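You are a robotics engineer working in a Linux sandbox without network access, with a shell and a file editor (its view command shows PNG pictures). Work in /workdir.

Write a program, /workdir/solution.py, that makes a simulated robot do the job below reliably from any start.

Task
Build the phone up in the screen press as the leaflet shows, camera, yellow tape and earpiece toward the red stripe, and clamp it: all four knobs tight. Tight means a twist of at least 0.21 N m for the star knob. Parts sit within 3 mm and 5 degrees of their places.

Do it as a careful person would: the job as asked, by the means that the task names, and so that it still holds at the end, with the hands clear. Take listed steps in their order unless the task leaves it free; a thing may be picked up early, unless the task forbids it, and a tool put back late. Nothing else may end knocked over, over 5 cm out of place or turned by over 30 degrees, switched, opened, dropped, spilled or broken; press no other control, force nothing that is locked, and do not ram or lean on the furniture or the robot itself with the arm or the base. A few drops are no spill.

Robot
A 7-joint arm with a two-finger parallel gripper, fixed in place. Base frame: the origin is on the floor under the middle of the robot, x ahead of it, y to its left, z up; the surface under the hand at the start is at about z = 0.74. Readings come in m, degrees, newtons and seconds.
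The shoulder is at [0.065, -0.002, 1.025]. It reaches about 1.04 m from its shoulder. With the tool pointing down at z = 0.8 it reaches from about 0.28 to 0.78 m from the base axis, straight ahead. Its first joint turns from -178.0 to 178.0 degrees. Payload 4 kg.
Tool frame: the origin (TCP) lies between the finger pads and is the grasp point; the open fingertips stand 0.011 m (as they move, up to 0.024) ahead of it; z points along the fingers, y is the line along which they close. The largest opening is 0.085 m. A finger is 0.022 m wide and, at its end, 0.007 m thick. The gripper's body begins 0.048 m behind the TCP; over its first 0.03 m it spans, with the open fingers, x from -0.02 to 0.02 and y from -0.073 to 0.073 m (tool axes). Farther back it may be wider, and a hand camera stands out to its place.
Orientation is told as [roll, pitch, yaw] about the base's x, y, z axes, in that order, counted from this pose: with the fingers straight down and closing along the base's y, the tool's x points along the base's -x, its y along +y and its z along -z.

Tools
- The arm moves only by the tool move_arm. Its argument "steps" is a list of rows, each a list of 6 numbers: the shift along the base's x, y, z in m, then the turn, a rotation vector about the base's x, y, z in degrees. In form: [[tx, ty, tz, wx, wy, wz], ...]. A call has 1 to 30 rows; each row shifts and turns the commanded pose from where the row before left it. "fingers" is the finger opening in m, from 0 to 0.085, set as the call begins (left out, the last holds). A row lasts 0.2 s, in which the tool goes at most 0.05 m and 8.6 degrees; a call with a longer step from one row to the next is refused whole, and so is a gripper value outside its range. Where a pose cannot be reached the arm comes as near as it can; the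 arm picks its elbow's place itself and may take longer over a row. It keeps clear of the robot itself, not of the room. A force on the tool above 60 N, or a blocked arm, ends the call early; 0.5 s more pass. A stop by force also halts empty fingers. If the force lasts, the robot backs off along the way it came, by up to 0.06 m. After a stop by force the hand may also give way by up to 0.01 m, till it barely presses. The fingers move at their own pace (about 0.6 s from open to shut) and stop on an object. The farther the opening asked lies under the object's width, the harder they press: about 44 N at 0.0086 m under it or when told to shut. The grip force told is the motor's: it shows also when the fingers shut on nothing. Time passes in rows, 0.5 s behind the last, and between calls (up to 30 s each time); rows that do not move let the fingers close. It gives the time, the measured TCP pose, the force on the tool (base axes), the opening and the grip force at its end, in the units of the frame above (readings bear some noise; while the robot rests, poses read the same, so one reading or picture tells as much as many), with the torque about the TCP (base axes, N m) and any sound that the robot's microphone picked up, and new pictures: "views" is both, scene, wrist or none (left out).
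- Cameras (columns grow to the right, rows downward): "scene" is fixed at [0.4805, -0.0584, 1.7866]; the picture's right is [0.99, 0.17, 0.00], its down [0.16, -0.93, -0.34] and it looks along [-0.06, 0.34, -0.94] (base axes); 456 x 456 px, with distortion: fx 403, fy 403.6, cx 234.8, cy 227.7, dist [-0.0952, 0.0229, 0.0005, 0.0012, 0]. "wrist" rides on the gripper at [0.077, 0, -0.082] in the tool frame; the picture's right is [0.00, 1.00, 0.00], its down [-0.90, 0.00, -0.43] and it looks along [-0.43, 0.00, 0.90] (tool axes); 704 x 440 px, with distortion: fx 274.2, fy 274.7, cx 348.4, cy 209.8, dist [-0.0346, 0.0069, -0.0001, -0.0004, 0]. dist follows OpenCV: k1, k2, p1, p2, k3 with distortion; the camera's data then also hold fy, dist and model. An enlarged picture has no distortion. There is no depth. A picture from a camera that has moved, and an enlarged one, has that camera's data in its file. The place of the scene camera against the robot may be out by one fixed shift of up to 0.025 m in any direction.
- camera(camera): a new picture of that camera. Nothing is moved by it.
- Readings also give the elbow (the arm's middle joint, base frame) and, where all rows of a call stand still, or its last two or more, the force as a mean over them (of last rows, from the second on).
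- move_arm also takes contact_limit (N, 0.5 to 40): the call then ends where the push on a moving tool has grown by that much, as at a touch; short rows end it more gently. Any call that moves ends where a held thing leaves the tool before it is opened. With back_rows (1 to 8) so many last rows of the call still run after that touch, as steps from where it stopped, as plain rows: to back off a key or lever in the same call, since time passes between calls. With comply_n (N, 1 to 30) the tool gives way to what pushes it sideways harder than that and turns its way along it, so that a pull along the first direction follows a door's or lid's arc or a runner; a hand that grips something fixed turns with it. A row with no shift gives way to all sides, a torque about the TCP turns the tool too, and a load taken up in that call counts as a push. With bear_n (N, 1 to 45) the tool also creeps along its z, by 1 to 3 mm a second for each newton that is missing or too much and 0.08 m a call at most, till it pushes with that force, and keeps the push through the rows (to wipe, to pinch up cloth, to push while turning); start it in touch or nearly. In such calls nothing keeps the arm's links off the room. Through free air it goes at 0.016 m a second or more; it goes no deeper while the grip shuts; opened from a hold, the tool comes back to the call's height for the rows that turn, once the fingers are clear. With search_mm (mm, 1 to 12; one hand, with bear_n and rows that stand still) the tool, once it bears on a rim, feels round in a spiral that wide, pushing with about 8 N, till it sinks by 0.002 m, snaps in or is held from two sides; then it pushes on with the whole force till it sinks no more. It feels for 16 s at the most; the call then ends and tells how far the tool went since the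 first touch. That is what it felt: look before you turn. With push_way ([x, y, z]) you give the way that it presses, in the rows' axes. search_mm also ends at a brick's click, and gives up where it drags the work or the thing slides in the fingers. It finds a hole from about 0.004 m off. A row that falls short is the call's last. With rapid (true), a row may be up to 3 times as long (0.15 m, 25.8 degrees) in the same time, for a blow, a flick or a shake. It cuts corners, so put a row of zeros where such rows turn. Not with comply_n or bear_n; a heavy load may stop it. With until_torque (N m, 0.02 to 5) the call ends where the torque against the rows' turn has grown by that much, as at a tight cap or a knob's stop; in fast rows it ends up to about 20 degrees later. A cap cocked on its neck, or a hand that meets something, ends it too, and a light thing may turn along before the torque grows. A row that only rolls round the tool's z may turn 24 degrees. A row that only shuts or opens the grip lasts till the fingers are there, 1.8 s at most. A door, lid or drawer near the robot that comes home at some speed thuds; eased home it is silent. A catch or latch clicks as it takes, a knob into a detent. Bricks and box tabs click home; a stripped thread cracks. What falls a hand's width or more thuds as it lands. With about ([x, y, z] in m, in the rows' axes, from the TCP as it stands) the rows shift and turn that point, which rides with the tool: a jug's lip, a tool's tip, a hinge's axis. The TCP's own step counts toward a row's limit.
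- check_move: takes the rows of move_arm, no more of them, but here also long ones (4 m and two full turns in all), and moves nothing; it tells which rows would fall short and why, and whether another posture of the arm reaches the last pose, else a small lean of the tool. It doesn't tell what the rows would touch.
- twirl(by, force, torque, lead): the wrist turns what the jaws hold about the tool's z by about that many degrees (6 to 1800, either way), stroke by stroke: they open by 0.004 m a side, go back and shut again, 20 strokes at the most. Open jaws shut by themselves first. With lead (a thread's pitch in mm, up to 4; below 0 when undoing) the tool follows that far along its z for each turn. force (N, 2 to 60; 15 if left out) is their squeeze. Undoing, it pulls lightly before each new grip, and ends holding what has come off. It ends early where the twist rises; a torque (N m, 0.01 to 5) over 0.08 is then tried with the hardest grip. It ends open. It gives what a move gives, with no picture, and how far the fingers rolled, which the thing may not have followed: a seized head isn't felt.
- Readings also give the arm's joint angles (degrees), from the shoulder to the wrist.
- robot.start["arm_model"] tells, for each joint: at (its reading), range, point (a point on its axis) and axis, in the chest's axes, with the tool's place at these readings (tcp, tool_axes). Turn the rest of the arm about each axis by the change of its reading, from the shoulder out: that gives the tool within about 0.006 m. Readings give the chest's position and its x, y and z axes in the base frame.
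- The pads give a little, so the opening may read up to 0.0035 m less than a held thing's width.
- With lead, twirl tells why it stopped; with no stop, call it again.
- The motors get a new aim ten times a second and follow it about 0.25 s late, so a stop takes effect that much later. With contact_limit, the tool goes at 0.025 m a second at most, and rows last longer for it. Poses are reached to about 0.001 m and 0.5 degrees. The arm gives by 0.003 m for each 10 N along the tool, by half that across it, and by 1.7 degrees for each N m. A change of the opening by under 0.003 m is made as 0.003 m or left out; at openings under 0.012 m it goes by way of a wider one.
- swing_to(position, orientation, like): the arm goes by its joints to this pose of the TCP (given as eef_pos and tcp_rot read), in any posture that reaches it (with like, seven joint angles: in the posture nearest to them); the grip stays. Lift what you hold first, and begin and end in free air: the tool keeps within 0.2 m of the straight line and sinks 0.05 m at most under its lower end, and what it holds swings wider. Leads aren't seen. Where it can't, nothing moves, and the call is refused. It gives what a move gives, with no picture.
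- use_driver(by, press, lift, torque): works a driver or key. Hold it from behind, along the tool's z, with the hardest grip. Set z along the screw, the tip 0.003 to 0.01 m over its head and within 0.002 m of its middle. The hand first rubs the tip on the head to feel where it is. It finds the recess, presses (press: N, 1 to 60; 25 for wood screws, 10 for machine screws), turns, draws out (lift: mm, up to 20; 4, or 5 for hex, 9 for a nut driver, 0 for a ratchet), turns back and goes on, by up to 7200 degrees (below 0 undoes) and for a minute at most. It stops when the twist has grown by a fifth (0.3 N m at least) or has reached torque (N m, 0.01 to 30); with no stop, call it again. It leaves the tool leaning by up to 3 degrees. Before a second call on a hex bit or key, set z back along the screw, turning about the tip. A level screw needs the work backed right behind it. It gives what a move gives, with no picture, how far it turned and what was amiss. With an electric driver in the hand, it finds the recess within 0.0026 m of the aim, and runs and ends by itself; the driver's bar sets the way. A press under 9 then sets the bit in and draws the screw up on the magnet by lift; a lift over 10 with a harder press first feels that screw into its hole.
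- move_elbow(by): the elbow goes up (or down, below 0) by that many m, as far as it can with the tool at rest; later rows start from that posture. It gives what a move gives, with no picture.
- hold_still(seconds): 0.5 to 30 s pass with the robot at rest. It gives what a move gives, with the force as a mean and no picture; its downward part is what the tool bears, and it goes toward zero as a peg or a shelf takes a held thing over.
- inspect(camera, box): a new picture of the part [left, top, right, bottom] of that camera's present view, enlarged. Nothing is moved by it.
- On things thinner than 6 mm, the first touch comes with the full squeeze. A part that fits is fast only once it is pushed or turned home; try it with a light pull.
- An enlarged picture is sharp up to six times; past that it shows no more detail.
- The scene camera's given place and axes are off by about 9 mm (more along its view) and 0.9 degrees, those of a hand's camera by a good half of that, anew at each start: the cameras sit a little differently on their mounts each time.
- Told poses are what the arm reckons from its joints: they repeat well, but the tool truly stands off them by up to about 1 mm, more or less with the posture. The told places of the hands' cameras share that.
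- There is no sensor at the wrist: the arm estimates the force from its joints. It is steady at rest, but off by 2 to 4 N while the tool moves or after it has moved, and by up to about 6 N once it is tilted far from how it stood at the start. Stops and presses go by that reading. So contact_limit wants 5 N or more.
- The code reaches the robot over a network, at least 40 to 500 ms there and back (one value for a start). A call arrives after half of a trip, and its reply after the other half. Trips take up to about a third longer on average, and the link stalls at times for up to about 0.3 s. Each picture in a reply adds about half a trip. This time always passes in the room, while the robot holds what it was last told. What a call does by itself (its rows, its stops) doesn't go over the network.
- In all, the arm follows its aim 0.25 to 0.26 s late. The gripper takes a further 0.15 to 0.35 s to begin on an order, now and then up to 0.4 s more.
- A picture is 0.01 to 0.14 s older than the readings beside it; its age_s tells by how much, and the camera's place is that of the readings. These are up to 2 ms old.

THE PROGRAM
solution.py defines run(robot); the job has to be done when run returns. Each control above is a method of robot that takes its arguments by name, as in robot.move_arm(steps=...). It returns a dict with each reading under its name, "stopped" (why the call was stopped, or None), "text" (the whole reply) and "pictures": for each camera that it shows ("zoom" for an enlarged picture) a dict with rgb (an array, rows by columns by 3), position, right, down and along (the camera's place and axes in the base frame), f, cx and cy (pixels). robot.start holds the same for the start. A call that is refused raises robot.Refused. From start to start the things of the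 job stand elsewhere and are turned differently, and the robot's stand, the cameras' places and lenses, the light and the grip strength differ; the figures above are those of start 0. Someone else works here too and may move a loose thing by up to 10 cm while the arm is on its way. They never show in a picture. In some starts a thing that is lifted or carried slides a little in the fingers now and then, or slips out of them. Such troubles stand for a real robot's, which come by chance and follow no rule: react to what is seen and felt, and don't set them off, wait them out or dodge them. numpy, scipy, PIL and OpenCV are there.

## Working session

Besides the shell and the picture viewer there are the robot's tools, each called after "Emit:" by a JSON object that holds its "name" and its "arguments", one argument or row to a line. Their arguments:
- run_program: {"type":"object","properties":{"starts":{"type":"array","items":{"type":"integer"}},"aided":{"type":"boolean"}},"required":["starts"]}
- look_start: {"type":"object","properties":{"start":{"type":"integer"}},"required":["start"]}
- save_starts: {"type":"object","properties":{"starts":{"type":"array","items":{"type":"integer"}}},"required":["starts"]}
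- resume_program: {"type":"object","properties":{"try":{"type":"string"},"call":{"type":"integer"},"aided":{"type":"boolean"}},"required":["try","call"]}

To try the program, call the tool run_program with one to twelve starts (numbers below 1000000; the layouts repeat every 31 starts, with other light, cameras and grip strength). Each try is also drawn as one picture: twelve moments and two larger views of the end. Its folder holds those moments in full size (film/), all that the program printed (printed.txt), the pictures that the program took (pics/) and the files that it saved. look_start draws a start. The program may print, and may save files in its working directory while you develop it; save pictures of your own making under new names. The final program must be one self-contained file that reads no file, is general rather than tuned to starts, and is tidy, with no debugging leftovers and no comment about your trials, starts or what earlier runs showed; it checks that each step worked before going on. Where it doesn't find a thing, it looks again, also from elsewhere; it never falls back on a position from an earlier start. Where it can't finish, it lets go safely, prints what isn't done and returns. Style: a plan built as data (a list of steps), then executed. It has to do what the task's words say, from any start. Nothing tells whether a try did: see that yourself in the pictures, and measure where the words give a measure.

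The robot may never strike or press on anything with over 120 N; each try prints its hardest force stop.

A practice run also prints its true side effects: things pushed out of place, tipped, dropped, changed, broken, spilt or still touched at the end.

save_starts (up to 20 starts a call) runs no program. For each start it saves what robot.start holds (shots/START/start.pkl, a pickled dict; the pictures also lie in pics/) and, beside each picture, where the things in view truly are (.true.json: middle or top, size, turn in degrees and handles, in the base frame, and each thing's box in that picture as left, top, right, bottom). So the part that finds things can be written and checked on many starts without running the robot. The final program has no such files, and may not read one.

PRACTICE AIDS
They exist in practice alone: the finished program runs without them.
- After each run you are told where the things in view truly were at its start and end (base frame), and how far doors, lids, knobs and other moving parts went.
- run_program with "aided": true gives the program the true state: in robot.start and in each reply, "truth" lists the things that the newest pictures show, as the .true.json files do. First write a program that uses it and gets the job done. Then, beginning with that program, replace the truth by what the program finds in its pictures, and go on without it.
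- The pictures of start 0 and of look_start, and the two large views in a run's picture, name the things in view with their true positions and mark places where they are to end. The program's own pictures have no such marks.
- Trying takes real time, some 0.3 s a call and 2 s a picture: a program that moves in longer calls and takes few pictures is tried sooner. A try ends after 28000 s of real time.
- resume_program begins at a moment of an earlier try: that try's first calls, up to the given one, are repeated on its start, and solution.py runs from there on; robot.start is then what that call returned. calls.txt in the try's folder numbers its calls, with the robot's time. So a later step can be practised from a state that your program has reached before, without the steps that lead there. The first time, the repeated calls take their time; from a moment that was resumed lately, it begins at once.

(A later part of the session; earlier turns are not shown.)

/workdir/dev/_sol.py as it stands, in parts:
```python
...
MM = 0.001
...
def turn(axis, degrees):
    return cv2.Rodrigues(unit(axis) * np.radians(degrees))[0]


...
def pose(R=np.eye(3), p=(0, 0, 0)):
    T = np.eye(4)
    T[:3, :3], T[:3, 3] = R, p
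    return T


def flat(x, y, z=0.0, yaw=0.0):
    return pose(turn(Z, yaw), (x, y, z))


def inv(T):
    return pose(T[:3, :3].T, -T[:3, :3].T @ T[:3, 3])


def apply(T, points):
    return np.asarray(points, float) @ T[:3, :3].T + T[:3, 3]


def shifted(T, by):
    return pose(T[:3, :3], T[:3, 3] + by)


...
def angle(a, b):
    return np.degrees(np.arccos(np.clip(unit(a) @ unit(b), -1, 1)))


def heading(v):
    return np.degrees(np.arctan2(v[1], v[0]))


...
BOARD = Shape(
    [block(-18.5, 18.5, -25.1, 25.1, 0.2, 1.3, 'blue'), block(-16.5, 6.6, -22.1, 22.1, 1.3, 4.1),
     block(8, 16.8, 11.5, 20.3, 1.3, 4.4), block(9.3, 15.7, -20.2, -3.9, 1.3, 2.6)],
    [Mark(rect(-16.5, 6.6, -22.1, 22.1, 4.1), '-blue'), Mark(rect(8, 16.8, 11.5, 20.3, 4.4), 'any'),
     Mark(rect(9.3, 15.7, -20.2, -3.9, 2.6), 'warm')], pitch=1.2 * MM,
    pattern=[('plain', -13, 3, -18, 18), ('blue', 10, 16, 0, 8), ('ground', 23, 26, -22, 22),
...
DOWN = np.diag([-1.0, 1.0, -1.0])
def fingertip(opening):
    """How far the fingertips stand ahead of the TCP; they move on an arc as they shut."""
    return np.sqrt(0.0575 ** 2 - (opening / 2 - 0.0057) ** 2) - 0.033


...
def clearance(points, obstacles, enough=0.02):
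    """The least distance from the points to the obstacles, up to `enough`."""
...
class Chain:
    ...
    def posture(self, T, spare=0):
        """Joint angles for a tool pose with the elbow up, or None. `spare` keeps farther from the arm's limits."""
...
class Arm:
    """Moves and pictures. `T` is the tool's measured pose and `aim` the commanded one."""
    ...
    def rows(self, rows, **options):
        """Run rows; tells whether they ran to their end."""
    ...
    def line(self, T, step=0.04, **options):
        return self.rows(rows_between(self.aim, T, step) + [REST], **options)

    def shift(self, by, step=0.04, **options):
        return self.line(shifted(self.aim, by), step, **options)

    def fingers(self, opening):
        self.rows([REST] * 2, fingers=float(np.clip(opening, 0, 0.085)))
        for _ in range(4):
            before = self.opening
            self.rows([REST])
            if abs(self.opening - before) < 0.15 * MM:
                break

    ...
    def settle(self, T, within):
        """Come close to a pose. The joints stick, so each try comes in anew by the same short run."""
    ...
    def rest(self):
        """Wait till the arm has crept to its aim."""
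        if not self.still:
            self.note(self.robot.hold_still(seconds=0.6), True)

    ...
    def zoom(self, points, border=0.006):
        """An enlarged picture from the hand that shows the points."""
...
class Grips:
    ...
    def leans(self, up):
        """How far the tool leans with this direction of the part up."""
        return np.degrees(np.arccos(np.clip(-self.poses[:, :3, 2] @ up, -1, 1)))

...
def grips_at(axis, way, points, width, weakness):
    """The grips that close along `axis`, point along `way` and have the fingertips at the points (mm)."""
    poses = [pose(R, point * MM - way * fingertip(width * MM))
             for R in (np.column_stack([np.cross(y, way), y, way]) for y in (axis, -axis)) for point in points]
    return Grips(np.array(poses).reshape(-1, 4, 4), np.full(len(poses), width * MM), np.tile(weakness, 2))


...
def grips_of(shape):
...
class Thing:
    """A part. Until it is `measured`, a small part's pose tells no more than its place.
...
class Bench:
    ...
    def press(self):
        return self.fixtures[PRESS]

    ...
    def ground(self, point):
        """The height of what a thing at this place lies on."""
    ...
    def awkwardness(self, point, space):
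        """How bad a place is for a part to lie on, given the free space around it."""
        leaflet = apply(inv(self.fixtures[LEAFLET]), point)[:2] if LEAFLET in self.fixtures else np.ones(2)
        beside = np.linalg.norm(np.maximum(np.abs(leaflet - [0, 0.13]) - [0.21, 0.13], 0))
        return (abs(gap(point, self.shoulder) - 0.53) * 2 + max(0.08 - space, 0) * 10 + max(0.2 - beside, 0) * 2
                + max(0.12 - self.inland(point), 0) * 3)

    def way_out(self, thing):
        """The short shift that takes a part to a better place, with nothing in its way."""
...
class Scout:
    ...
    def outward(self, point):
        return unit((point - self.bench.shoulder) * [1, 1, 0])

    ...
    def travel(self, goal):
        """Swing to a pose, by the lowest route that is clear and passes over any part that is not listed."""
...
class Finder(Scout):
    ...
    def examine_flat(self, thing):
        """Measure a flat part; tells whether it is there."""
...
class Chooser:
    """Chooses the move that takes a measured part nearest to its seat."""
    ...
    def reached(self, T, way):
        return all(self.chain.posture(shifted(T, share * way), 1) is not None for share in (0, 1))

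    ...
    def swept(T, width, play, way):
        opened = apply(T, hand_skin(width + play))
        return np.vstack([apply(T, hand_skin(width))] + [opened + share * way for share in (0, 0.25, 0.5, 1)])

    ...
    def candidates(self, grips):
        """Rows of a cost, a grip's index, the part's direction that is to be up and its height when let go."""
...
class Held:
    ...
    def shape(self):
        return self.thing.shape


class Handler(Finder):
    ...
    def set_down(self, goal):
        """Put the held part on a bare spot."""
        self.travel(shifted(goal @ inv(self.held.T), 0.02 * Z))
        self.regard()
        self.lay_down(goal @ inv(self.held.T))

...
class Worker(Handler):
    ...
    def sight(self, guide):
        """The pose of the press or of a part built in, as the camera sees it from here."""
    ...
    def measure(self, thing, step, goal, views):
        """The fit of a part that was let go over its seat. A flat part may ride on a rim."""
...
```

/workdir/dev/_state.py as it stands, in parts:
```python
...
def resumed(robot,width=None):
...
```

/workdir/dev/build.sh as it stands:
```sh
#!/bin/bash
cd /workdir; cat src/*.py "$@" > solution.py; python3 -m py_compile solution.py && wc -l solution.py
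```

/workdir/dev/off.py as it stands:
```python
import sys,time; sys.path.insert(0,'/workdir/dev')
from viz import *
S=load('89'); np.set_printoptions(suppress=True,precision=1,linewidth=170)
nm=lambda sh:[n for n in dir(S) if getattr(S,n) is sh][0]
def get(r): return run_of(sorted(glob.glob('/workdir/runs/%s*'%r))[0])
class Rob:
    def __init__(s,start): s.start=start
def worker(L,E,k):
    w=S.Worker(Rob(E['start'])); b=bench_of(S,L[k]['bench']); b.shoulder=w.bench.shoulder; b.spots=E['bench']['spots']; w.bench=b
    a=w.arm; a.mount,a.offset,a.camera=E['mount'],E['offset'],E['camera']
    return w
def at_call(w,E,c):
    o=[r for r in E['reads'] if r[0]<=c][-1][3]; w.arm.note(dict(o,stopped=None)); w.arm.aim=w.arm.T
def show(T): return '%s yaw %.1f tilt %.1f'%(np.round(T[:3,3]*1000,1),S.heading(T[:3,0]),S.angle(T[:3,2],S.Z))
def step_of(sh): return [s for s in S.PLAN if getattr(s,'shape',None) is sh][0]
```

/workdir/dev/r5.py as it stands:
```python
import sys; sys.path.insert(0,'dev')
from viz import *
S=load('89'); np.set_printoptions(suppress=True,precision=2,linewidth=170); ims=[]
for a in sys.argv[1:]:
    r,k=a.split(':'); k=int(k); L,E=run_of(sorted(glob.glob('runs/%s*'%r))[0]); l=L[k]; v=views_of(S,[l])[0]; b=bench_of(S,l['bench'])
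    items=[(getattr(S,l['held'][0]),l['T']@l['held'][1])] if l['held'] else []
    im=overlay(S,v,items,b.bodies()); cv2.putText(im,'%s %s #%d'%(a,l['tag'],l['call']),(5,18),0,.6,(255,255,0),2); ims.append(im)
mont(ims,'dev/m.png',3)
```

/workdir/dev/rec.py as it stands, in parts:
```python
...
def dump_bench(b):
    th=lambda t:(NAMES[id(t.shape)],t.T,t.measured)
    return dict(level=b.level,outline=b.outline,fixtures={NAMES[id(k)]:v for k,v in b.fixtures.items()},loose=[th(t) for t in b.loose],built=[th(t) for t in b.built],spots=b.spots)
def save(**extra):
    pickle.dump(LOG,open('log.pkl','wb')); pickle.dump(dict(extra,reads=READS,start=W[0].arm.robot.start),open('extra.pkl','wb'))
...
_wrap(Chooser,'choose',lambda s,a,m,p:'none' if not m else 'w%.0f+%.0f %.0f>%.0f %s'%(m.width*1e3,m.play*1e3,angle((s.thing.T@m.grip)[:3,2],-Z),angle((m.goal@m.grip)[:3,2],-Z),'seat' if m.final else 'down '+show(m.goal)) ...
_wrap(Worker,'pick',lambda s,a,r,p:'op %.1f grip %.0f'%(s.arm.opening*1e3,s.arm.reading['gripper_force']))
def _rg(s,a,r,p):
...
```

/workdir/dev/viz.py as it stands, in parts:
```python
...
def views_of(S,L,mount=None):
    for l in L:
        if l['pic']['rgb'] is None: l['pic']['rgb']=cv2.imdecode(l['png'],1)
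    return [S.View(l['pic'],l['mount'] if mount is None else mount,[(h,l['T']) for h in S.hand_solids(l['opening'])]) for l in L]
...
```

```bash
cd /workdir; python3 dev/mkres.py 038_start14 548; cat > dev/t11.py <<'E'

def run(robot):
    w=resumed(robot,0.0368); arm=w.arm; b=w.bench
    def tipz(): return (arm.T[2,3]-fingertip(arm.opening)-b.level)*1e3
    def rep(s): arm.rest(); print('  ',s,'tip %.2f op %.1f'%(tipz(),arm.opening*1e3),'F',arm.force,'grip',arm.reading['gripper_force'])
    def again():
        th.fallen=True; th.T=flat(*th.T[:2,3],b.level,heading(th.T[:3,0]))
        if th not in b.loose: b.loose.append(th)
        w.examine_flat(th)
    def pinch(name,axis,width,play,tips,middle=0,lean=0):
        print('==',name)
        g=grips_at(axis,turn(axis,lean)@-Z,np.array([middle*np.abs(np.cross(axis,Z))+tips*Z]),width,[0])
        T=min((th.T@p for p in g.poses),key=lambda T:abs(arm.chain.posture(T)[6]) if arm.chain.posture(T) is not None else 999)
        T=shifted(T,Z*11*MM*abs(np.sin(np.radians(lean))))
        arm.fingers((width+play)*MM); w.travel(shifted(T,0.03*Z)); arm.line(shifted(T,0.004*Z),0.01); arm.settle(shifted(T,0.004*Z),0.3*MM); arm.line(T,1*MM); rep('down')
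        arm.fingers((width-9)*MM); rep('shut'); arm.shift(0.015*Z,0.003); rep('up'); arm.zoom(apply(th.T,BOARD.points),0.02)
        arm.line(shifted(T,0.002*Z),0.003); arm.fingers((width+8)*MM); arm.shift(0.04*Z); again()
    try:
        th=w.held.thing
        sp=[p for p,s in b.spots if s>0.055 and b.ground(p)==b.level]; p=min(sp,key=lambda p:b.awkwardness(p,0.1)); print('spot',p)
        goal=flat(p[0],p[1],b.level+0.007,heading(th.T[:3,0])+heading(w.outward(p))-heading(w.outward(th.middle)))
        w.set_down(goal); again()
        for name,pt in (('table',[-35,0,0]),('shield',[-5,0,0])):
            T=pose(turn(Z,heading(th.T[:3,0]))@DOWN,apply(th.T,np.array(pt)*MM)+Z*(fingertip(0)+0.008)); 
            if arm.chain.posture(T) is None: T=T@flat(0,0,0,180)
            arm.fingers(0); w.travel(shifted(T,0.03*Z)); arm.line(T,0.01); rep(name)
            for k in range(5): arm.shift(-0.002*Z,0.001); rep(name)
            arm.shift(0.04*Z)
        again()
        pinch('shield Y tips 1.0',Y,44,3,1.0,-5)
        pinch('shield Y tips 0',Y,44,3,0,-5)
        pinch('edge Y tips 0',Y,50,4,0)
        pinch('edge Y tips -1',Y,50,4,-1)
        pinch('edge X tips -0.5',X,36.8,4,-0.5)
        pinch('edge X tips -1.5',X,36.8,4,-1.5)
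    except Exception as e:
        import traceback; print('CRASH',traceback.format_exc())
    finally:
        save(bench=dump_bench(w.bench),mount=w.arm.mount,offset=w.arm.offset,camera=w.arm.camera); print('\n'*3000)
_note=Arm.note
def note(self,reading,still=False):
    try: return _note(self,reading,still)
    except Slip: print('   SLIP'); return reading
Arm.note=note
E
dev/build.sh dev/rec.py dev/_state.py dev/t11.py
```

```text
regard 549 BOARD ['STOP', 'STOP', 'STOP', 'STOP', 'HOUSING'] ['BATTERY', 'SCREEN', 'PAD', 'BAR', 'BAR', 'KNOB', 'KNOB', 'KNOB', 'KNOB', 'SPACER', 'SPACER', 'SPACER', 'SPACER', 'HOUSING']
2485 solution.py
```

Emit:
{"name": "resume_program", "arguments": {
  "try": "038_start14",
  "call": 550
}}

```text
start 14: the program ran to its end; ended at 1249 s after 228 calls; force stops 0; side effects: none; picture: runs/039_start14/film.png
truly, at the start (base frame, m): gold phone housing middle [0.152, 0.502, 0.76], turned -43.0 degrees; blue logic board middle [0.065, 0.625, 0.758], turned -43.0 degrees; flat phone battery middle [0.141, 0.705, 0.758], turned -43.0 degrees; new phone screen middle [0.214, 0.568, 0.758], turned -43.0 degrees; orange pressure pad middle [0.275, 0.633, 0.76], turned -43.0 degrees; blue corner stop middle [0.334, 0.258, 0.751], turned 178.0 degrees; blue corner stop middle [0.765, 0.152, 0.751], turned -99.0 degrees; blue corner stop middle [0.508, 0.347, 0.746], turned 145.0 degrees; blue corner stop middle [0.697, 0.382, 0.748], turned 132.0 degrees; clamp bar middle [0.583, 0.34, 0.761], turned -47.0 degrees; clamp bar middle [0.621, 0.299, 0.761], turned -47.0 degrees; yellow spacer middle [0.518, 0.466, 0.745], turned -63.0 degrees; yellow spacer middle [0.319, 0.376, 0.745], turned -62.0 degrees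; yellow spacer middle [0.303, 0.309, 0.745], turned 122.0 degrees; yellow spacer middle [0.607, -0.006, 0.745], turned 75.0 degrees; star knob middle [0.443, 0.51, 0.75], turned -139.0 degrees
truly, at the end (base frame, m): gold phone housing middle [0.31, 0.537, 0.763], turned -44.0 degrees; blue logic board middle [0.701, 0.005, 0.742], turned -126.0 degrees; flat phone battery middle [0.141, 0.705, 0.758], turned -43.0 degrees; new phone screen middle [0.214, 0.568, 0.758], turned -43.0 degrees; orange pressure pad middle [0.279, 0.642, 0.76], turned -36.0 degrees; blue corner stop middle [0.34, 0.455, 0.76], turned 135.0 degrees; blue corner stop middle [0.466, 0.408, 0.76], turned -44.0 degrees; blue corner stop middle [0.427, 0.368, 0.76], turned -135.0 degrees; blue corner stop middle [0.38, 0.494, 0.76], turned 45.0 degrees; clamp bar middle [0.583, 0.34, 0.761], turned -47.0 degrees; clamp bar middle [0.621, 0.299, 0.761], turned -47.0 degrees; yellow spacer middle [0.518, 0.466, 0.745], turned -63.0 degrees; yellow spacer middle [0.319, 0.376, 0.745], turned -62.0 degrees; yellow spacer middle [0.303, 0.309, 0.745], turned 122.0 degrees; yellow spacer middle [0.607, -0.006, 0.745], turned 75.0 degrees; star knob middle [0.443, 0.51, 0.75], turned -139.0 degrees
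```

```bash
cd /workdir; grep -v '^$' runs/039_start14/printed.txt | cut -c1-200
```

```text
spot [0.7  0.02 0.75]
 regard #554 p0 0.82 [ 0.18 -0.93 -0.   -0.    0.01 -0.33]
 let_go #556 [499.6 -89.8 -11.4] yaw -86.1 tilt 0.1 F [-2.4  0.7  1.7]
 examine_flat #568 p3 BOARD True [699.7  18.5 739.8] yaw -129.3 tilt 0.0 0.90
   table tip 8.38 op 0.0 F [-1.2  1.3  1. ] grip 30.1
   table tip 6.08 op 0.0 F [-0.5  1.5  0.8] grip 30.2
   table tip 4.38 op 0.0 F [-0.2  0.9  1.4] grip 29.9
   table tip 2.58 op 0.0 F [-0.3  0.9  1.5] grip 30.0
   table tip -0.32 op 0.0 F [0.2 0.4 1.6] grip 29.0
   table tip -0.72 op 0.0 F [0.9 0.3 3.1] grip 29.7
   shield tip 8.18 op 0.0 F [-1.4  0.2  0.8] grip 29.5
   shield tip 5.98 op 0.0 F [-1.8  0.8  0.1] grip 30.2
   shield tip 4.08 op 0.0 F [-1.8  0.8  0.4] grip 29.8
   shield tip 3.08 op 0.0 F [-1.7  0.8  2.8] grip 27.2
   shield tip 2.98 op 0.0 F [-2.9  0.8  5.6] grip 26.4
   shield tip 3.18 op 0.0 F [-3.5  0.6  8.4] grip 26.8
 examine_flat #610 p6 BOARD True [700.5  18.6 739.8] yaw -129.3 tilt 0.0 0.95
== shield Y tips 1.0
 settle #616 p6 0.14
   down tip 2.00 op 46.9 F [-0.5 -1.3  0.9] grip 0.1
   shut tip 3.29 op 34.8 F [-0.3 -0.9  4.7] grip 0.0
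   up tip 15.09 op 34.8 F [-0.8 -0.7 -1.6] grip 0.1
 examine_flat #637 p10 BOARD True [700.8  17.6 739.8] yaw -129.0 tilt 0.0 0.87
== shield Y tips 0
 settle #646 p10 0.30
   down tip 0.60 op 46.9 F [-0.8  0.2 -0.4] grip 0.0
   shut tip 0.95 op 44.0 F [-1.3  0.7  1.6] grip 30.1
   up tip 15.05 op 44.0 F [-3.3  2.  -1.6] grip 30.1
 examine_flat #667 p14 BOARD True [701.   17.1 739.8] yaw -128.0 tilt 0.0 0.94
== edge Y tips 0
 settle #672 p14 0.06
   down tip 0.76 op 53.9 F [-1.7  1.7  1.1] grip 0.1
   shut tip 0.95 op 44.0 F [-1.4  0.8  3.1] grip 17.9
   up tip 14.05 op 44.0 F [-1.4  1.1 -1.2] grip 18.0
 examine_flat #693 p18 BOARD True [701.   16.8 739.8] yaw -127.3 tilt 0.0 0.95
== edge Y tips -1
 settle #699 p18 0.27
   down tip 0.14 op 54.3 F [-2.2  0.5  1.6] grip 0.2
   shut tip 3.14 op 38.7 F [-1.6  0.9  6.6] grip 2.3
   #706 move_arm {} -> stopped in row 5: the held thing left the tool; the commanded pose is now the measured one [702.1  17.2 770.7] F [-0.3, 0.0, 1.4] M [-0.22, 0.01, 0.09] op 41.1  
   SLIP
   up tip 8.44 op 41.1 F [-0.2  0.1  1.2] grip 0.1
 examine_flat #721 p22 BOARD True [703.9  14.4 739.8] yaw -127.2 tilt 0.0 0.95
== edge X tips -0.5
 settle #727 p22 0.19
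   down tip 0.39 op 40.7 F [-2.2  1.1  0.9] grip 0.0
   shut tip 0.46 op 27.5 F [-2.3 -0.3  3.6] grip 0.1
   up tip 14.06 op 27.5 F [-0.8 -1.  -0.3] grip 0.1
 examine_flat #748 p26 BOARD True [701.6   9.5 739.8] yaw -126.5 tilt 0.0 0.93
== edge X tips -1.5
 settle #755 p26 0.14
   down tip -0.66 op 41.1 F [-2.5  2.8 -0.3] grip 0.0
   shut tip 0.39 op 27.9 F [-1.7  1.5  2.5] grip 0.3
   up tip 12.79 op 27.9 F [ 0.   2.2 -1.8] grip 0.1
 examine_flat #776 p30 BOARD True [699.5   5.  739.8] yaw -124.6 tilt 0.0 0.87
```

```bash
cd /workdir; python3 dev/r5.py 039_start14:11 038_start15:137 038_start15:138 038_start15:139 038_start15:140 038_start15:176 038_start15:187 038_start15:188 038_start15:189
```

```text
(no output)
```

View /workdir/dev/m.png

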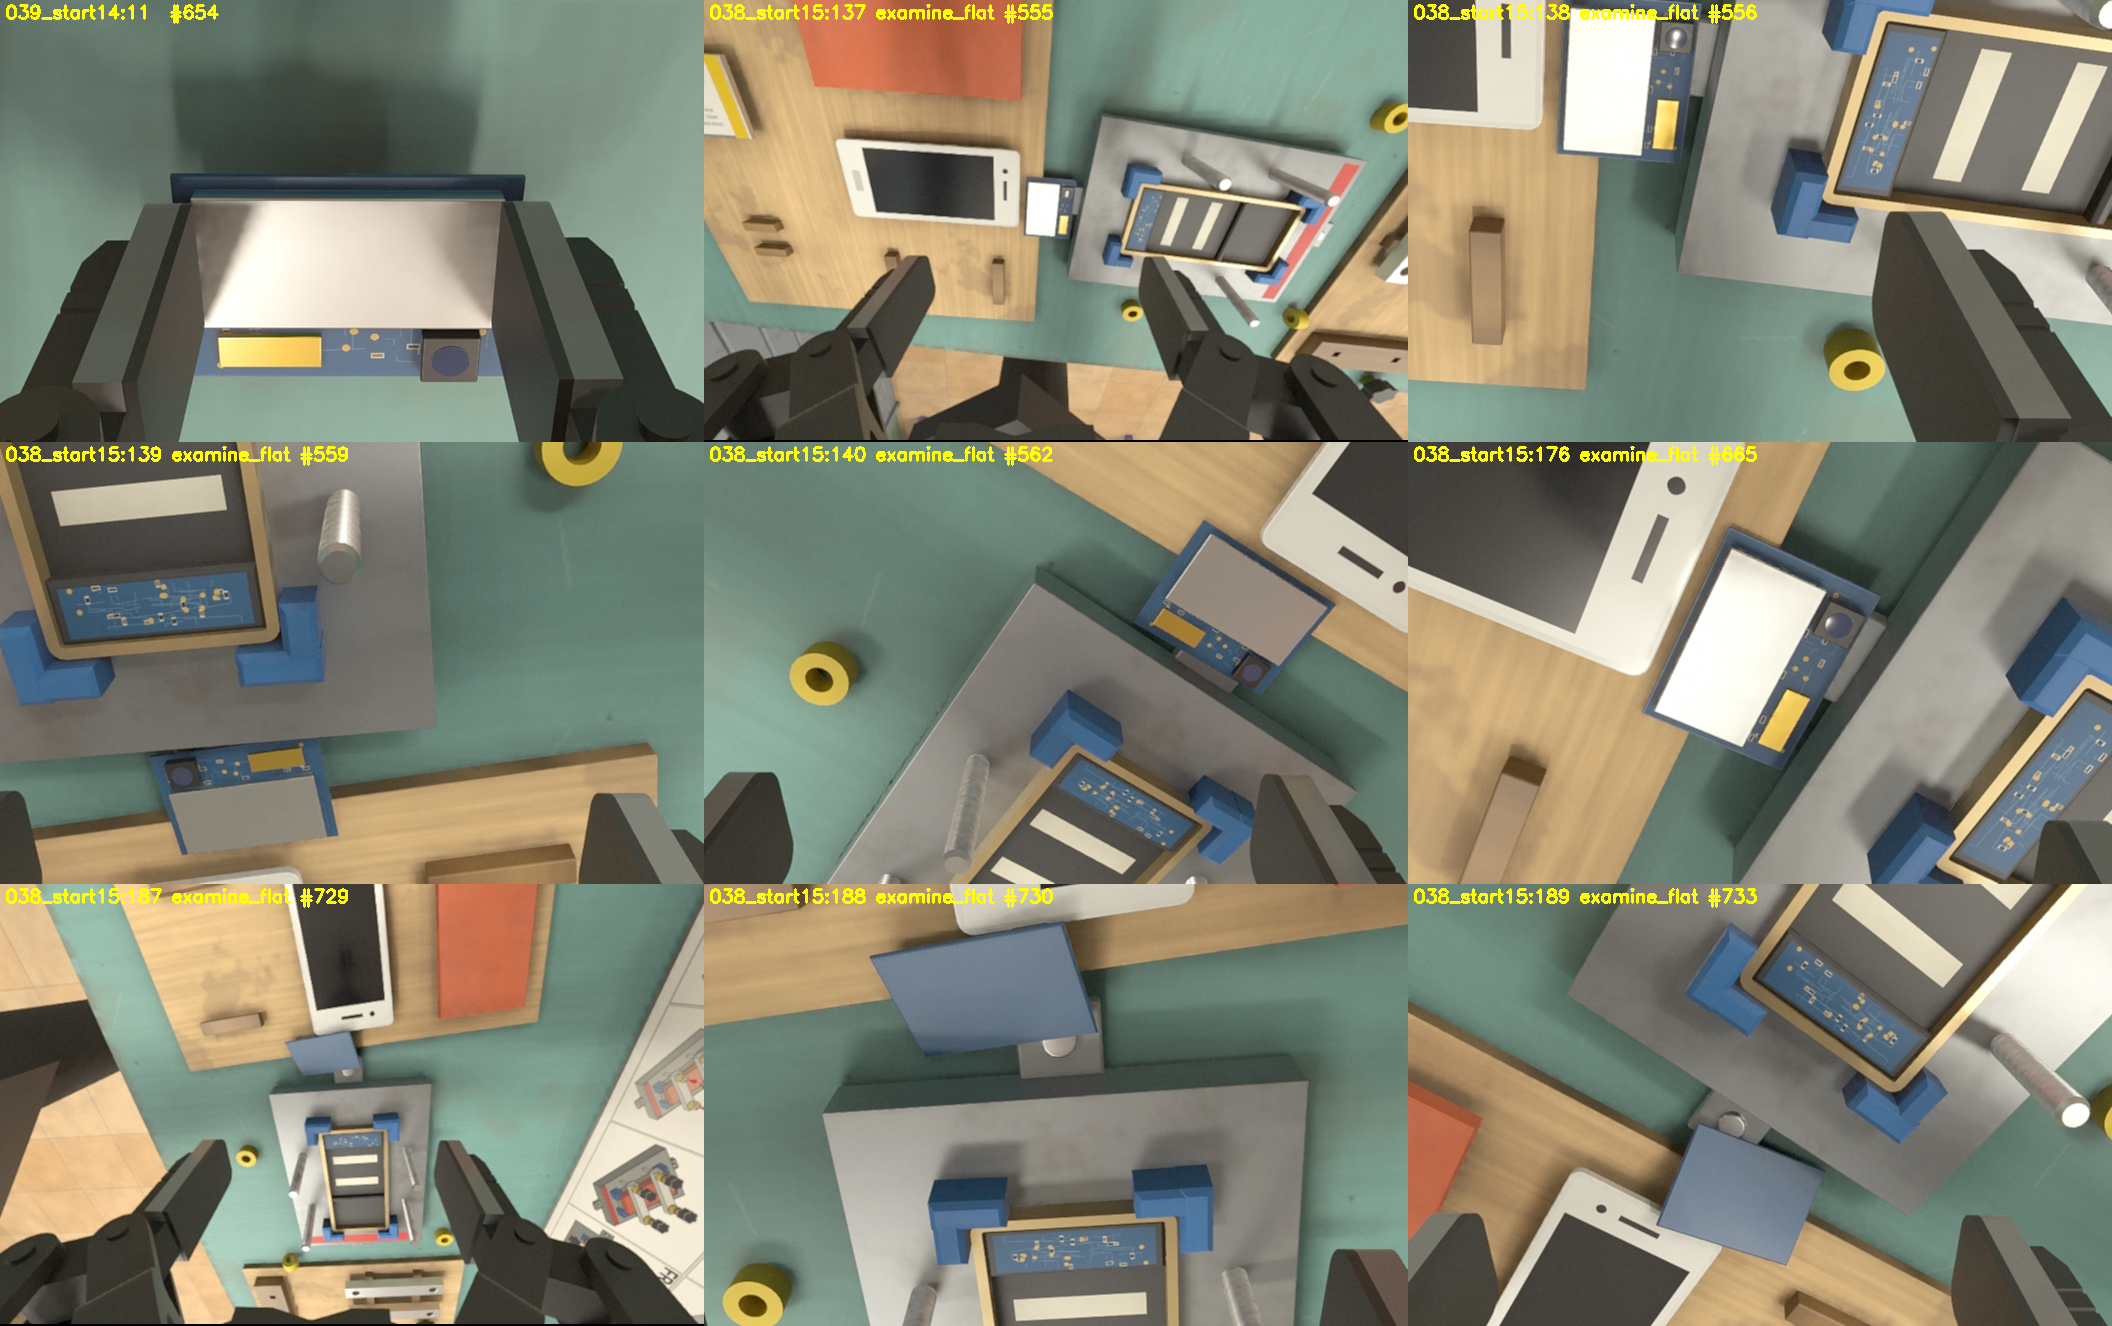

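```bash
cd /workdir; grep -v '^$' runs/038_start11/printed.txt | sed -n '/STRESS drop PAD #847/,/done: pressure/p' | grep -v -E 'sight|settle' | cut -c1-230 | head -70; python3 dev/r5.py 038_start11:224 038_start11:226 038_start11:232 038_start11:240 038_start11:252 038_start11:404 038_start11:406 038_start11:407 038_start16:139
```

```text
STRESS drop PAD #847 u 1.45 [-11.5  -0.4  33.3] yaw 179.9 tilt 0.1
 let_go #849 [-11.6  -0.1  33.3] yaw 180.0 tilt 0.1 F [ 1.1  0.8 -1.2]
 measure #861 p224 0.59 high 3.9 [4.01 0.33 1.11] [-1.3 -1.9  0.5]
 measure #865 p226 0.53 high 4.5 [4.89 0.19 1.29] [ 2.9 -1.7  0.6]
 inspect #865 p226 False
   #870 move_arm {'contact_limit': 5} -> stopped in row 10: the force on the tool changed by as much as was asked; the commanded pose now lies on the row's line, as far along as the tool got [506.5 328.6 803.6] F [2.4, -0.7, 2.1] 
   #871 move_arm {'bear_n': 6} -> None [509.6 326.3 803.2] F [-1.0, 0.8, 6.0] M [-0.04, 0.33, 0.1] op 0.0  
 coax #872 p226 
 measure #881 p230 0.48 high 2.8 [ 2.15 -0.88  0.47] [ 2.  -1.2  0.3]
 measure #885 p232 0.50 high 3.6 [ 1.88 -0.04  0.86] [-2.4 -1.4  0.3]
 measure #889 p234 0.51 high 4.0 [ 2.28 -0.43  1.08] [ 2.6 -1.4  0.3]
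 inspect #889 p234 False
   #894 move_arm {'contact_limit': 5} -> stopped in row 10: the force on the tool changed by as much as was asked; the commanded pose now lies on the row's line, as far along as the tool got [508.7 327.3 803.1] F [0.9, -0.4, 0.1] 
   #895 move_arm {'bear_n': 6} -> None [509.3 326.7 803.1] F [-1.0, 2.7, 6.2] M [-0.02, 0.2, 0.1] op 0.0  
 coax #896 p234 
 measure #905 p238 0.53 high 3.7 [-0.26 -0.77  0.66] [ 2.  -1.9  0.4]
 measure #909 p240 0.51 high 3.9 [-0.23 -0.58  0.85] [ 2.1 -1.9  0.4]
 inspect #909 p240 False
   #914 move_arm {'contact_limit': 5} -> stopped in row 9: the force on the tool changed by as much as was asked; the commanded pose now lies on the row's line, as far along as the tool got [510.  325.9 803.3] F [1.1, 0.1, 0.7] M 
   #915 move_arm {'bear_n': 6} -> None [509.9 325.4 803.1] F [0.7, 1.9, 5.5] M [-0.07, -0.05, 0.08] op 0.0  
 coax #916 p240 
 measure #925 p244 0.58 high 2.7 [0.25 0.09 0.03] [-2.  -1.5  0.1]
 measure #929 p246 0.61 high 2.6 [ 0.39 -0.12 -0.01] [-1.3 -1.8  0.2]
 inspect #929 p246 False
   #934 move_arm {'contact_limit': 5} -> stopped in row 9: the force on the tool changed by as much as was asked; the commanded pose now lies on the row's line, as far along as the tool got [509.6 325.  803.3] F [1.5, 0.4, 0.0] M 
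   #935 move_arm {'bear_n': 6} -> None [509.9 325.1 803. ] F [-1.0, 0.8, 5.9] M [-0.07, 0.36, 0.12] op 0.0  
 coax #936 p246 
 measure #945 p250 0.63 high 3.7 [ 2.31 -0.11  0.58] [-3.1 -1.5  0.2]
 measure #949 p252 0.51 high 3.6 [ 0.21 -0.65  0.97] [ 2.5 -1.3  0.5]
 inspect #949 p252 False
pressure pad: the part does not sit in its seat; trying again
 examine_flat #962 p257 PAD False [555.6 322.6 756. ] yaw 141.5 tilt 0.0 0.20
 examine_flat #996 p269 PAD False [484.2 310.  756. ] yaw 133.5 tilt 0.0 0.12
 examine_flat #1030 p281 PAD False [484.2 310.  756. ] yaw -48.0 tilt 0.0 0.00
 examine_flat #1058 p291 PAD True [479.8 301.5 740. ] yaw -44.6 tilt 0.0 0.00
 choose #1058 p291 none
pressure pad: the hand has no room at the part; trying again
 examine_flat #1065 p294 PAD True [503.4 332.  769.3] yaw 135.9 tilt 1.9 0.00
 choose #1065 p294 w58+12 2>0 seat
 regard #1077 p296 SLID 0.71 [-0.17 -0.34 -1.55  0.11  1.51  0.21]
 pick #1079 p296 op 56.0 grip 30
 regard #1084 p297 0.91 [ 0.18  0.02 -0.   -0.    0.04 -0.09]
 regard #1087 p298 0.85 [-0.05  0.03  0.   -0.    0.01  0.  ]
 regard #1091 p300 0.69 [ 0.   -0.   -0.   -0.   -0.02 -0.05]
 lower #1094 p301 short -0.4 lag [ 0.67  0.04 -0.4 ] F [ 0.1 -0.8 -1.3]
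 regard #1096 p302 0.67 [-0.13  0.03  0.   -0.    0.   -0.1 ]
 let_go #1096 [ 0.3  0.3 12.4] yaw 180.0 tilt 0.1 F [ 0.2 -0.8 -1.2]
 measure #1108 p306 0.70 high 0.1 [-0.19 -0.15 -0.5 ] [0.2 0.4 0.2]
 inspect #1108 p306 True
done: pressure pad
```

View /workdir/dev/m.png

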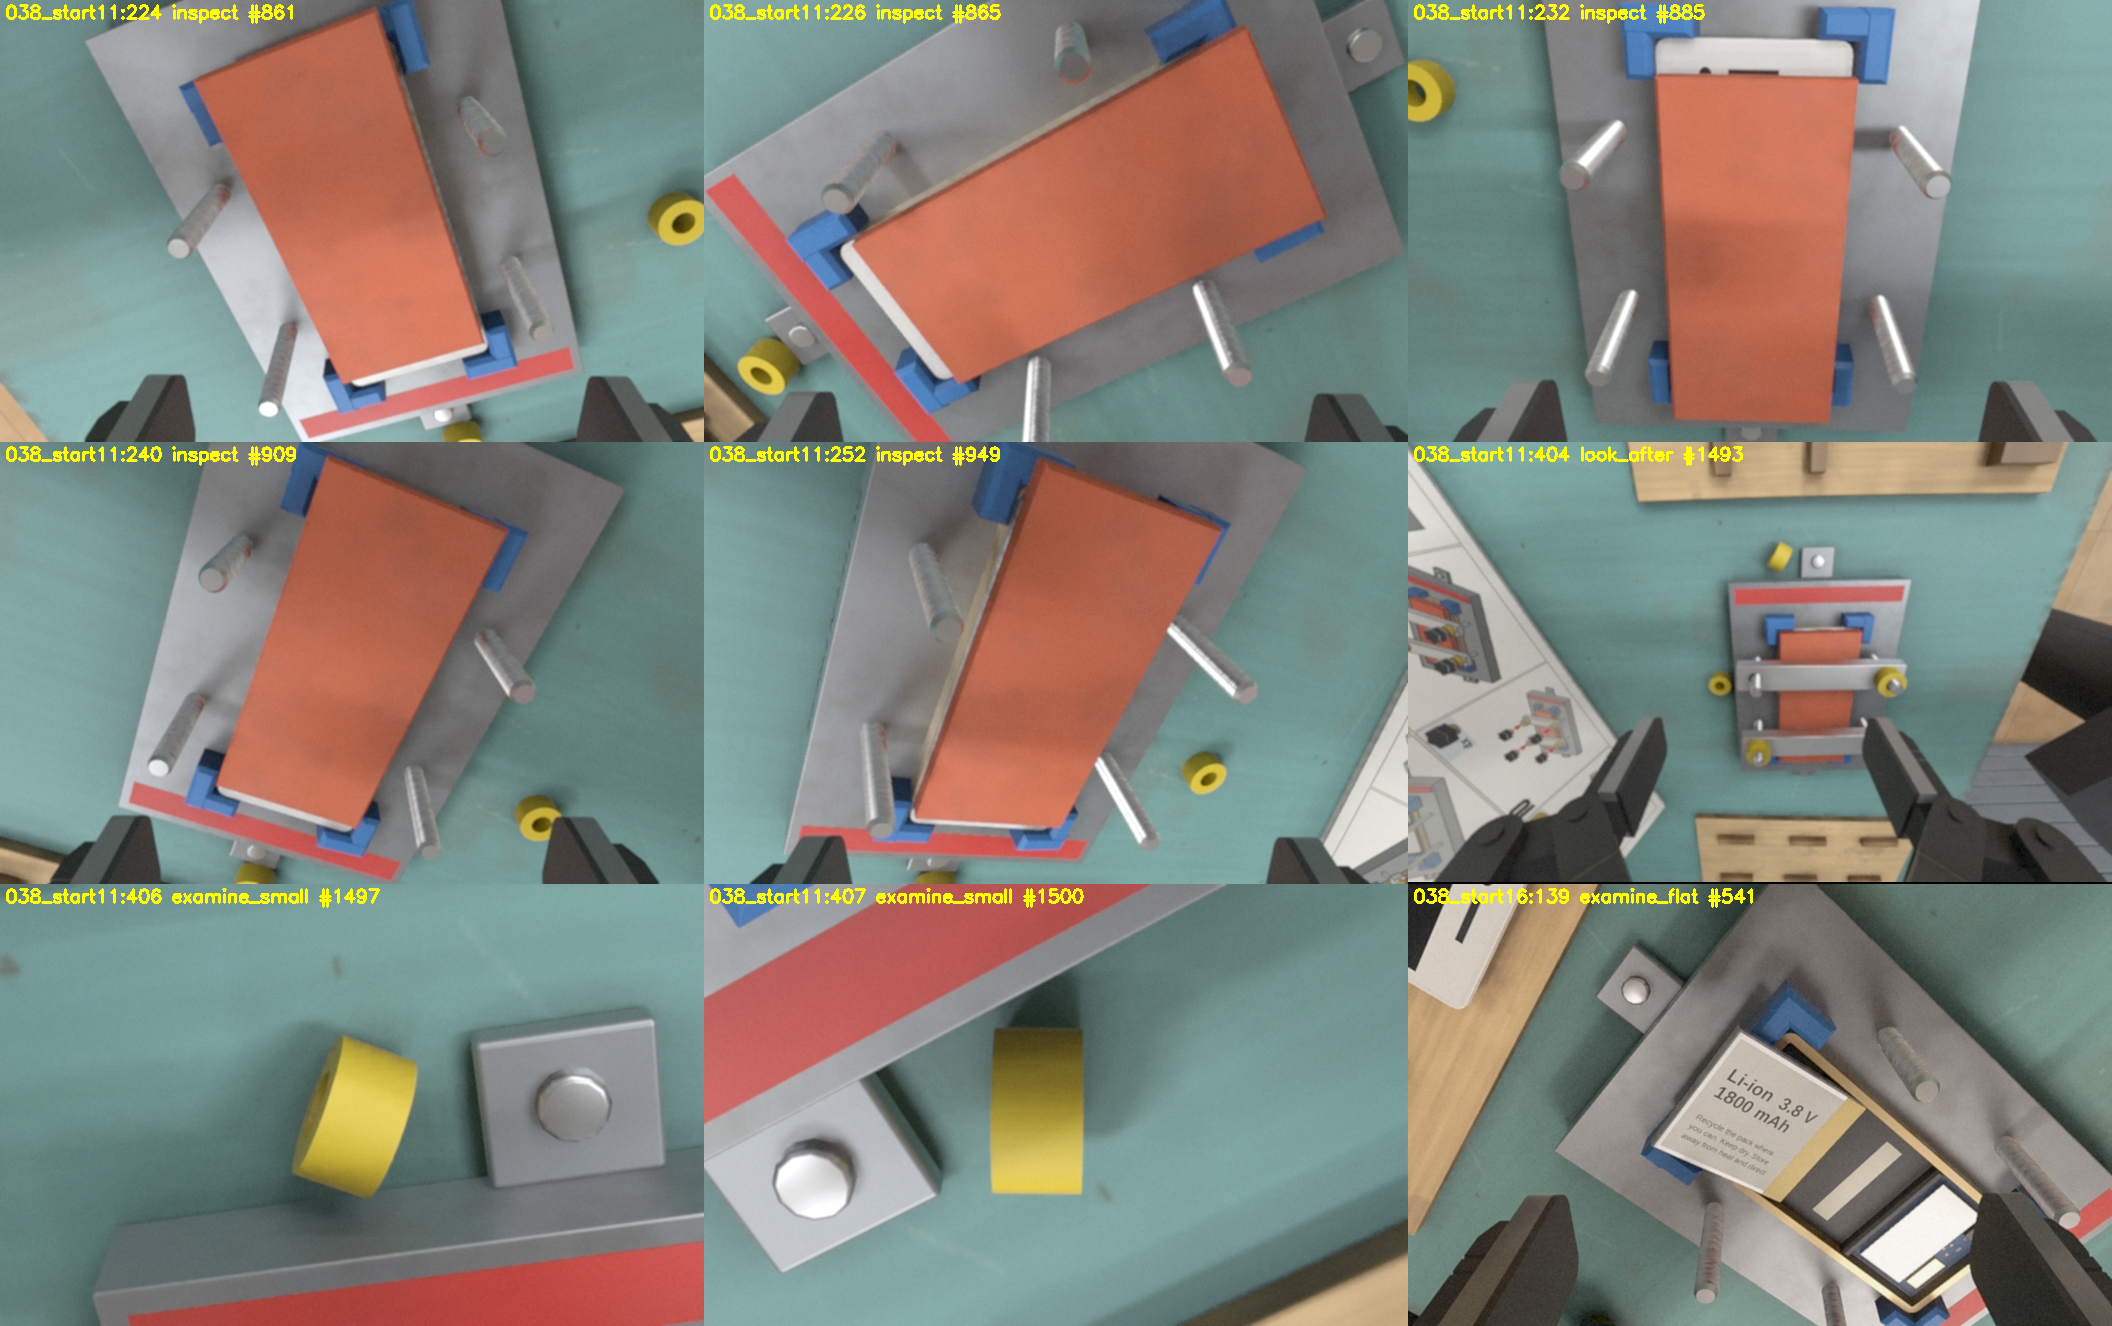

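```bash
cd /workdir; grep -v '^$' runs/038_start11/printed.txt | sed -n '/STRESS drop SPACER #1468/,$p' | grep -v -E 'sight|settle' | cut -c1-230 | head -14; cat > dev/o11.py <<'E'
import sys; sys.path.insert(0,'dev')
from off import *
L,E=get('038_start11'); k=409
w=worker(L,E,k); b=w.bench
for t in b.loose: print(nm(t.shape),t.measured,show(S.inv(b.press)@t.T))
th=[t for t in b.loose if t.shape is S.SPACER and t.measured and S.angle(t.T[:3,2],S.Z)>45][0]
c=S.Chooser(w.arm.chain,b,th,step_of(S.SPACER)); g=S.grips_of(S.SPACER)
t=time.time(); rows=c.candidates(g); ks=np.unique(rows[:,1].astype(int)); print(len(rows),len(ks),time.time()-t)
res=[]
for k in ks:
    T=th.T@g.poses[k]; way=-S.APPROACH*T[:3,2]
    if c.reached(T,way): res.append((S.clearance(c.swept(T,g.widths[k],S.NARROW_PLAY,way),c.firm,0.002),k))
res.sort(reverse=True); print(len(res),time.time()-t)
for cl,k in res[:8]: print('%.2f'%(cl*1e3),g.widths[k],g.leans(th.T[2,:3])[k],show(S.inv(b.press)@th.T@g.poses[k]))
print('way',b.press[:3,:3].T@b.way_out(th)*1e3)
E
python3 dev/o11.py
```

```text
STRESS drop SPACER #1468 u 0.96 [43.8 48.6 64.1] yaw -95.5 tilt 0.1
 let_go #1470 [43.6 48.5 63.8] yaw -95.5 tilt 0.1 F [ 2.5  0.5 -2. ]
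 measure #1482 p399 0.05 high -0.4 [-1.08 -1.44 -0.54] [ 0.5 -0.8 -0. ]
 measure #1486 p401 0.08 high -0.4 [-0.11 -0.05 -0.45] [ 0.1 -0.2 -0. ]
 measure #1490 p403 0.09 high -0.5 [-0.   -0.04 -0.56] [-0.2 -0.2  0. ]
 inspect #1490 p403 None
 look_after #1493 p404 
spacers: the part does not sit in its seat; trying again
 examine_small #1500 p407 SPACER True [603.  266.4 749.5] yaw 15.2 tilt 90.0
 choose #1500 p407 w10+12 5>42 down [357.2 382.3 748.9] yaw -42.2 tilt 48.9
 regard #1511 p409 0.93 [-0.09 -0.17 -0.01  0.   -0.   -0.01]
 pick #1513 p409 op 9.9 grip 31
 regard #1518 p410 0.83 [ 0.26 -0.25  0.03  0.    0.   -0.04]
 let_go #1520 [-147.4  -66.2   -9. ] yaw 2.6 tilt 48.9 F [ 0.  -1.1  1.7]
KNOB False [350.4 176.5  -6. ] yaw 44.6 tilt 0.0
KNOB False [267.7 -60.1   2. ] yaw 44.6 tilt 0.0
KNOB False [477.  -78.5  -6. ] yaw 44.6 tilt 0.0
KNOB False [ 306.1 -179.4   -6. ] yaw 44.6 tilt 0.0
BAR False [-34.2  60.6  -2. ] yaw 101.6 tilt 0.0
SPACER True [  4.2  80.8 -18. ] yaw -86.0 tilt 0.0Traceback (most recent call last):
  File "/workdir/dev/o11.py", line 6, in <module>
    th=[t for t in b.loose if t.shape is S.SPACER and t.measured and S.angle(t.T[:3,2],S.Z)>45][0]
       ~~~~~~~~~~~~~~~~~~~~~~~~~~~~~~~~~~~~~~~~~~~~~~~~~~~~~~~~~~~~~~~~~~~~~~~~~~~~~~~~~~~~~~~~^^^
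IndexError: list index out of range
```

```bash
cd /workdir; cat > dev/o12.py <<'E'
import sys; sys.path.insert(0,'dev')
from off import *
for r in sys.argv[1:]:
    L,E=get(r); k=0
    while k<len(L):
        if L[k]['tag']!='inspect': k+=1; continue
        ks=[k]
        while ks[-1]+2<len(L) and L[ks[-1]+2]['tag']=='inspect' and L[ks[-1]+1]['tag']=='sight' and L[ks[-1]+2]['call']-L[ks[-1]]['call']<7 and len(L[ks[-1]+2]['bench']['built'])==len(L[k]['bench']['built']): ks.append(ks[-1]+2)
        w=worker(L,E,k); b=w.bench; k=ks[-1]+1
        th=b.built[-1]
        if th.shape not in S.FLAT_PARTS: continue
        views=[]
        for j in ks:
            v0,v=views_of(S,[L[j-1],L[j]]); w.arm.zoom=lambda *a,v0=v0:v0
            v.T=b.press@S.inv(w.sight(S.Thing(S.PRESS,b.press)))@v.T; views.append(v)
        out=[]
        for n in range(2,len(views)+1):
            f=w.measure(th,step_of(th.shape),th.T,views[:n]); off=(S.apply(f.T,th.shape.points)-S.apply(th.T,th.shape.points))*1e3
            out.append('%.2f/%.2f off %.1f high %.1f'%(f.score,f.worst,np.hypot(*off.T[:2]).max(),off[:,2].max()))
        print(r,ks[0],nm(th.shape),' | '.join(out),flush=True)
E
(python3 dev/o12.py 038_start11 038_start10 038_start16 034_start0 > /tmp/a.txt &  python3 dev/o12.py 034_start3 034_start7 031_start2 031_start5 031_start6 031_start8 031_start9 > /tmp/b.txt; wait); sort -k3,3 -s /tmp/a.txt /tmp/b.txt
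```

```text
038_start11 318 BAR 0.83/0.78 off 0.7 high 0.2
038_start11 349 BAR 0.88/0.85 off 0.9 high 0.0
038_start10 179 BAR 0.96/0.93 off 0.6 high -0.2
038_start10 212 BAR 0.96/0.94 off 0.4 high -0.3
034_start0 164 BAR 0.95/0.94 off 0.3 high -0.1
034_start0 178 BAR 0.92/0.91 off 0.6 high 0.0
034_start3 164 BAR 0.95/0.93 off 0.9 high -0.3
034_start3 178 BAR 0.89/0.88 off 1.0 high -0.2
034_start7 160 BAR 0.94/0.93 off 0.3 high -0.1
034_start7 174 BAR 0.91/0.79 off 0.4 high -0.6
031_start2 160 BAR 0.88/0.86 off 0.7 high 0.4
031_start2 174 BAR 0.90/0.88 off 1.0 high -0.0
031_start5 212 BAR 0.94/0.79 off 0.7 high 0.4
031_start5 226 BAR 0.95/0.85 off 1.0 high 0.1
031_start6 165 BAR 0.97/0.94 off 0.5 high -0.1
031_start6 193 BAR 0.96/0.93 off 0.3 high -0.1
031_start8 157 BAR 0.96/0.93 off 0.2 high 0.1
031_start8 199 BAR 0.96/0.94 off 0.8 high 0.3
031_start9 176 BAR 0.93/0.68 off 0.5 high -1.2
031_start9 201 BAR 0.93/0.75 off 1.2 high -0.5
038_start11 188 BATTERY 0.49/0.38 off 2.1 high 5.3
038_start10 136 BATTERY 0.93/0.85 off 0.7 high -0.1
034_start0 118 BATTERY 
034_start0 120 BATTERY 
034_start3 118 BATTERY 0.95/0.90 off 1.0 high -0.0
034_start7 114 BATTERY 0.98/0.96 off 0.9 high -0.1
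031_start2 114 BATTERY 0.82/0.67 off 0.8 high 0.7
031_start5 168 BATTERY 0.92/0.77 off 0.5 high 0.1
031_start6 121 BATTERY 0.94/0.83 off 0.7 high -0.2
031_start8 113 BATTERY 0.86/0.61 off 0.8 high 0.1
031_start9 132 BATTERY 0.96/0.92 off 1.1 high -0.1
038_start11 122 BOARD 0.83/0.78 off 2.0 high 6.1 | 0.82/0.77 off 1.9 high 6.0
038_start11 128 BOARD 0.84/0.79 off 1.9 high 6.0 | 0.86/0.77 off 2.0 high 6.0
038_start11 134 BOARD 0.89/0.78 off 0.9 high 0.5
038_start10 117 BOARD 0.91/0.89 off 0.2 high 0.6
038_start16 117 BOARD 0.84/0.70 off 1.3 high 6.4 | 0.85/0.73 off 1.5 high 6.4
038_start16 123 BOARD 0.87/0.84 off 0.7 high 0.3
034_start0 103 BOARD 0.93/0.87 off 0.6 high 0.4
034_start3 103 BOARD 0.93/0.85 off 0.2 high 0.4
034_start7 99 BOARD 0.94/0.90 off 1.0 high 0.1
031_start2 99 BOARD 0.88/0.86 off 0.9 high 0.8
031_start5 153 BOARD 0.93/0.84 off 0.8 high 0.7
031_start6 106 BOARD 0.97/0.94 off 0.9 high 0.5
031_start8 98 BOARD 0.94/0.88 off 0.6 high 0.7
031_start9 117 BOARD 0.93/0.86 off 1.0 high 0.5
038_start11 106 HOUSING 
038_start11 108 HOUSING 
038_start10 102 HOUSING 
038_start10 104 HOUSING 
038_start16 101 HOUSING 
038_start16 103 HOUSING 
034_start0 84 HOUSING 
034_start0 86 HOUSING 
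034_start3 88 HOUSING 
034_start3 90 HOUSING 
034_start7 82 HOUSING 
034_start7 84 HOUSING 
031_start2 84 HOUSING 0.79/0.75 off 1.1 high 0.5
031_start5 138 HOUSING 0.93/0.85 off 0.7 high 0.6
031_start6 91 HOUSING 0.95/0.92 off 0.8 high 0.6
031_start8 83 HOUSING 0.95/0.93 off 0.4 high 0.5
031_start9 98 HOUSING 0.97/0.93 off 0.8 high 0.8
038_start11 222 PAD 0.59/0.08 off 4.3 high 3.9 | 0.53/0.10 off 5.2 high 4.5
038_start11 228 PAD 0.48/0.08 off 2.6 high 2.8 | 0.50/0.10 off 2.1 high 3.6 | 0.51/0.06 off 2.5 high 4.0
038_start11 236 PAD 0.53/0.18 off 1.6 high 3.7 | 0.51/0.10 off 1.5 high 3.9
038_start11 242 PAD 0.58/0.14 off 0.6 high 2.7 | 0.61/0.11 off 0.6 high 2.6
038_start11 248 PAD 0.63/0.11 off 2.5 high 3.7 | 0.51/0.03 off 1.5 high 3.6
038_start11 304 PAD 0.70/0.58 off 0.5 high 0.1
038_start10 165 PAD 0.76/0.62 off 0.7 high -0.5
034_start0 150 PAD 0.77/0.56 off 0.9 high 0.9
034_start3 150 PAD 0.78/0.71 off 1.0 high -0.2
034_start7 146 PAD 0.87/0.79 off 0.3 high -0.1
031_start2 144 PAD 0.71/0.61 off 1.1 high 0.1
031_start5 198 PAD 0.77/0.56 off 0.6 high -0.3
031_start6 151 PAD 0.77/0.63 off 1.1 high -0.3
031_start8 143 PAD 0.77/0.58 off 1.1 high -0.5
031_start9 162 PAD 0.80/0.66 off 1.0 high -0.4
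038_start11 202 SCREEN 
038_start11 204 SCREEN 0.89/0.85 off 3.2 high 5.8
038_start11 208 SCREEN 0.91/0.87 off 1.9 high 0.1
038_start10 151 SCREEN 
038_start10 153 SCREEN 
034_start0 133 SCREEN 
034_start0 135 SCREEN 
034_start3 133 SCREEN 
034_start3 135 SCREEN 
034_start7 129 SCREEN 
034_start7 131 SCREEN 
031_start2 129 SCREEN 0.86/0.82 off 0.5 high 0.3
031_start5 183 SCREEN 0.92/0.80 off 0.5 high 0.6
031_start6 136 SCREEN 0.95/0.89 off 0.6 high 0.4
031_start8 128 SCREEN 0.96/0.91 off 0.7 high 0.3
031_start9 147 SCREEN 0.89/0.86 off 0.8 high 0.7
```

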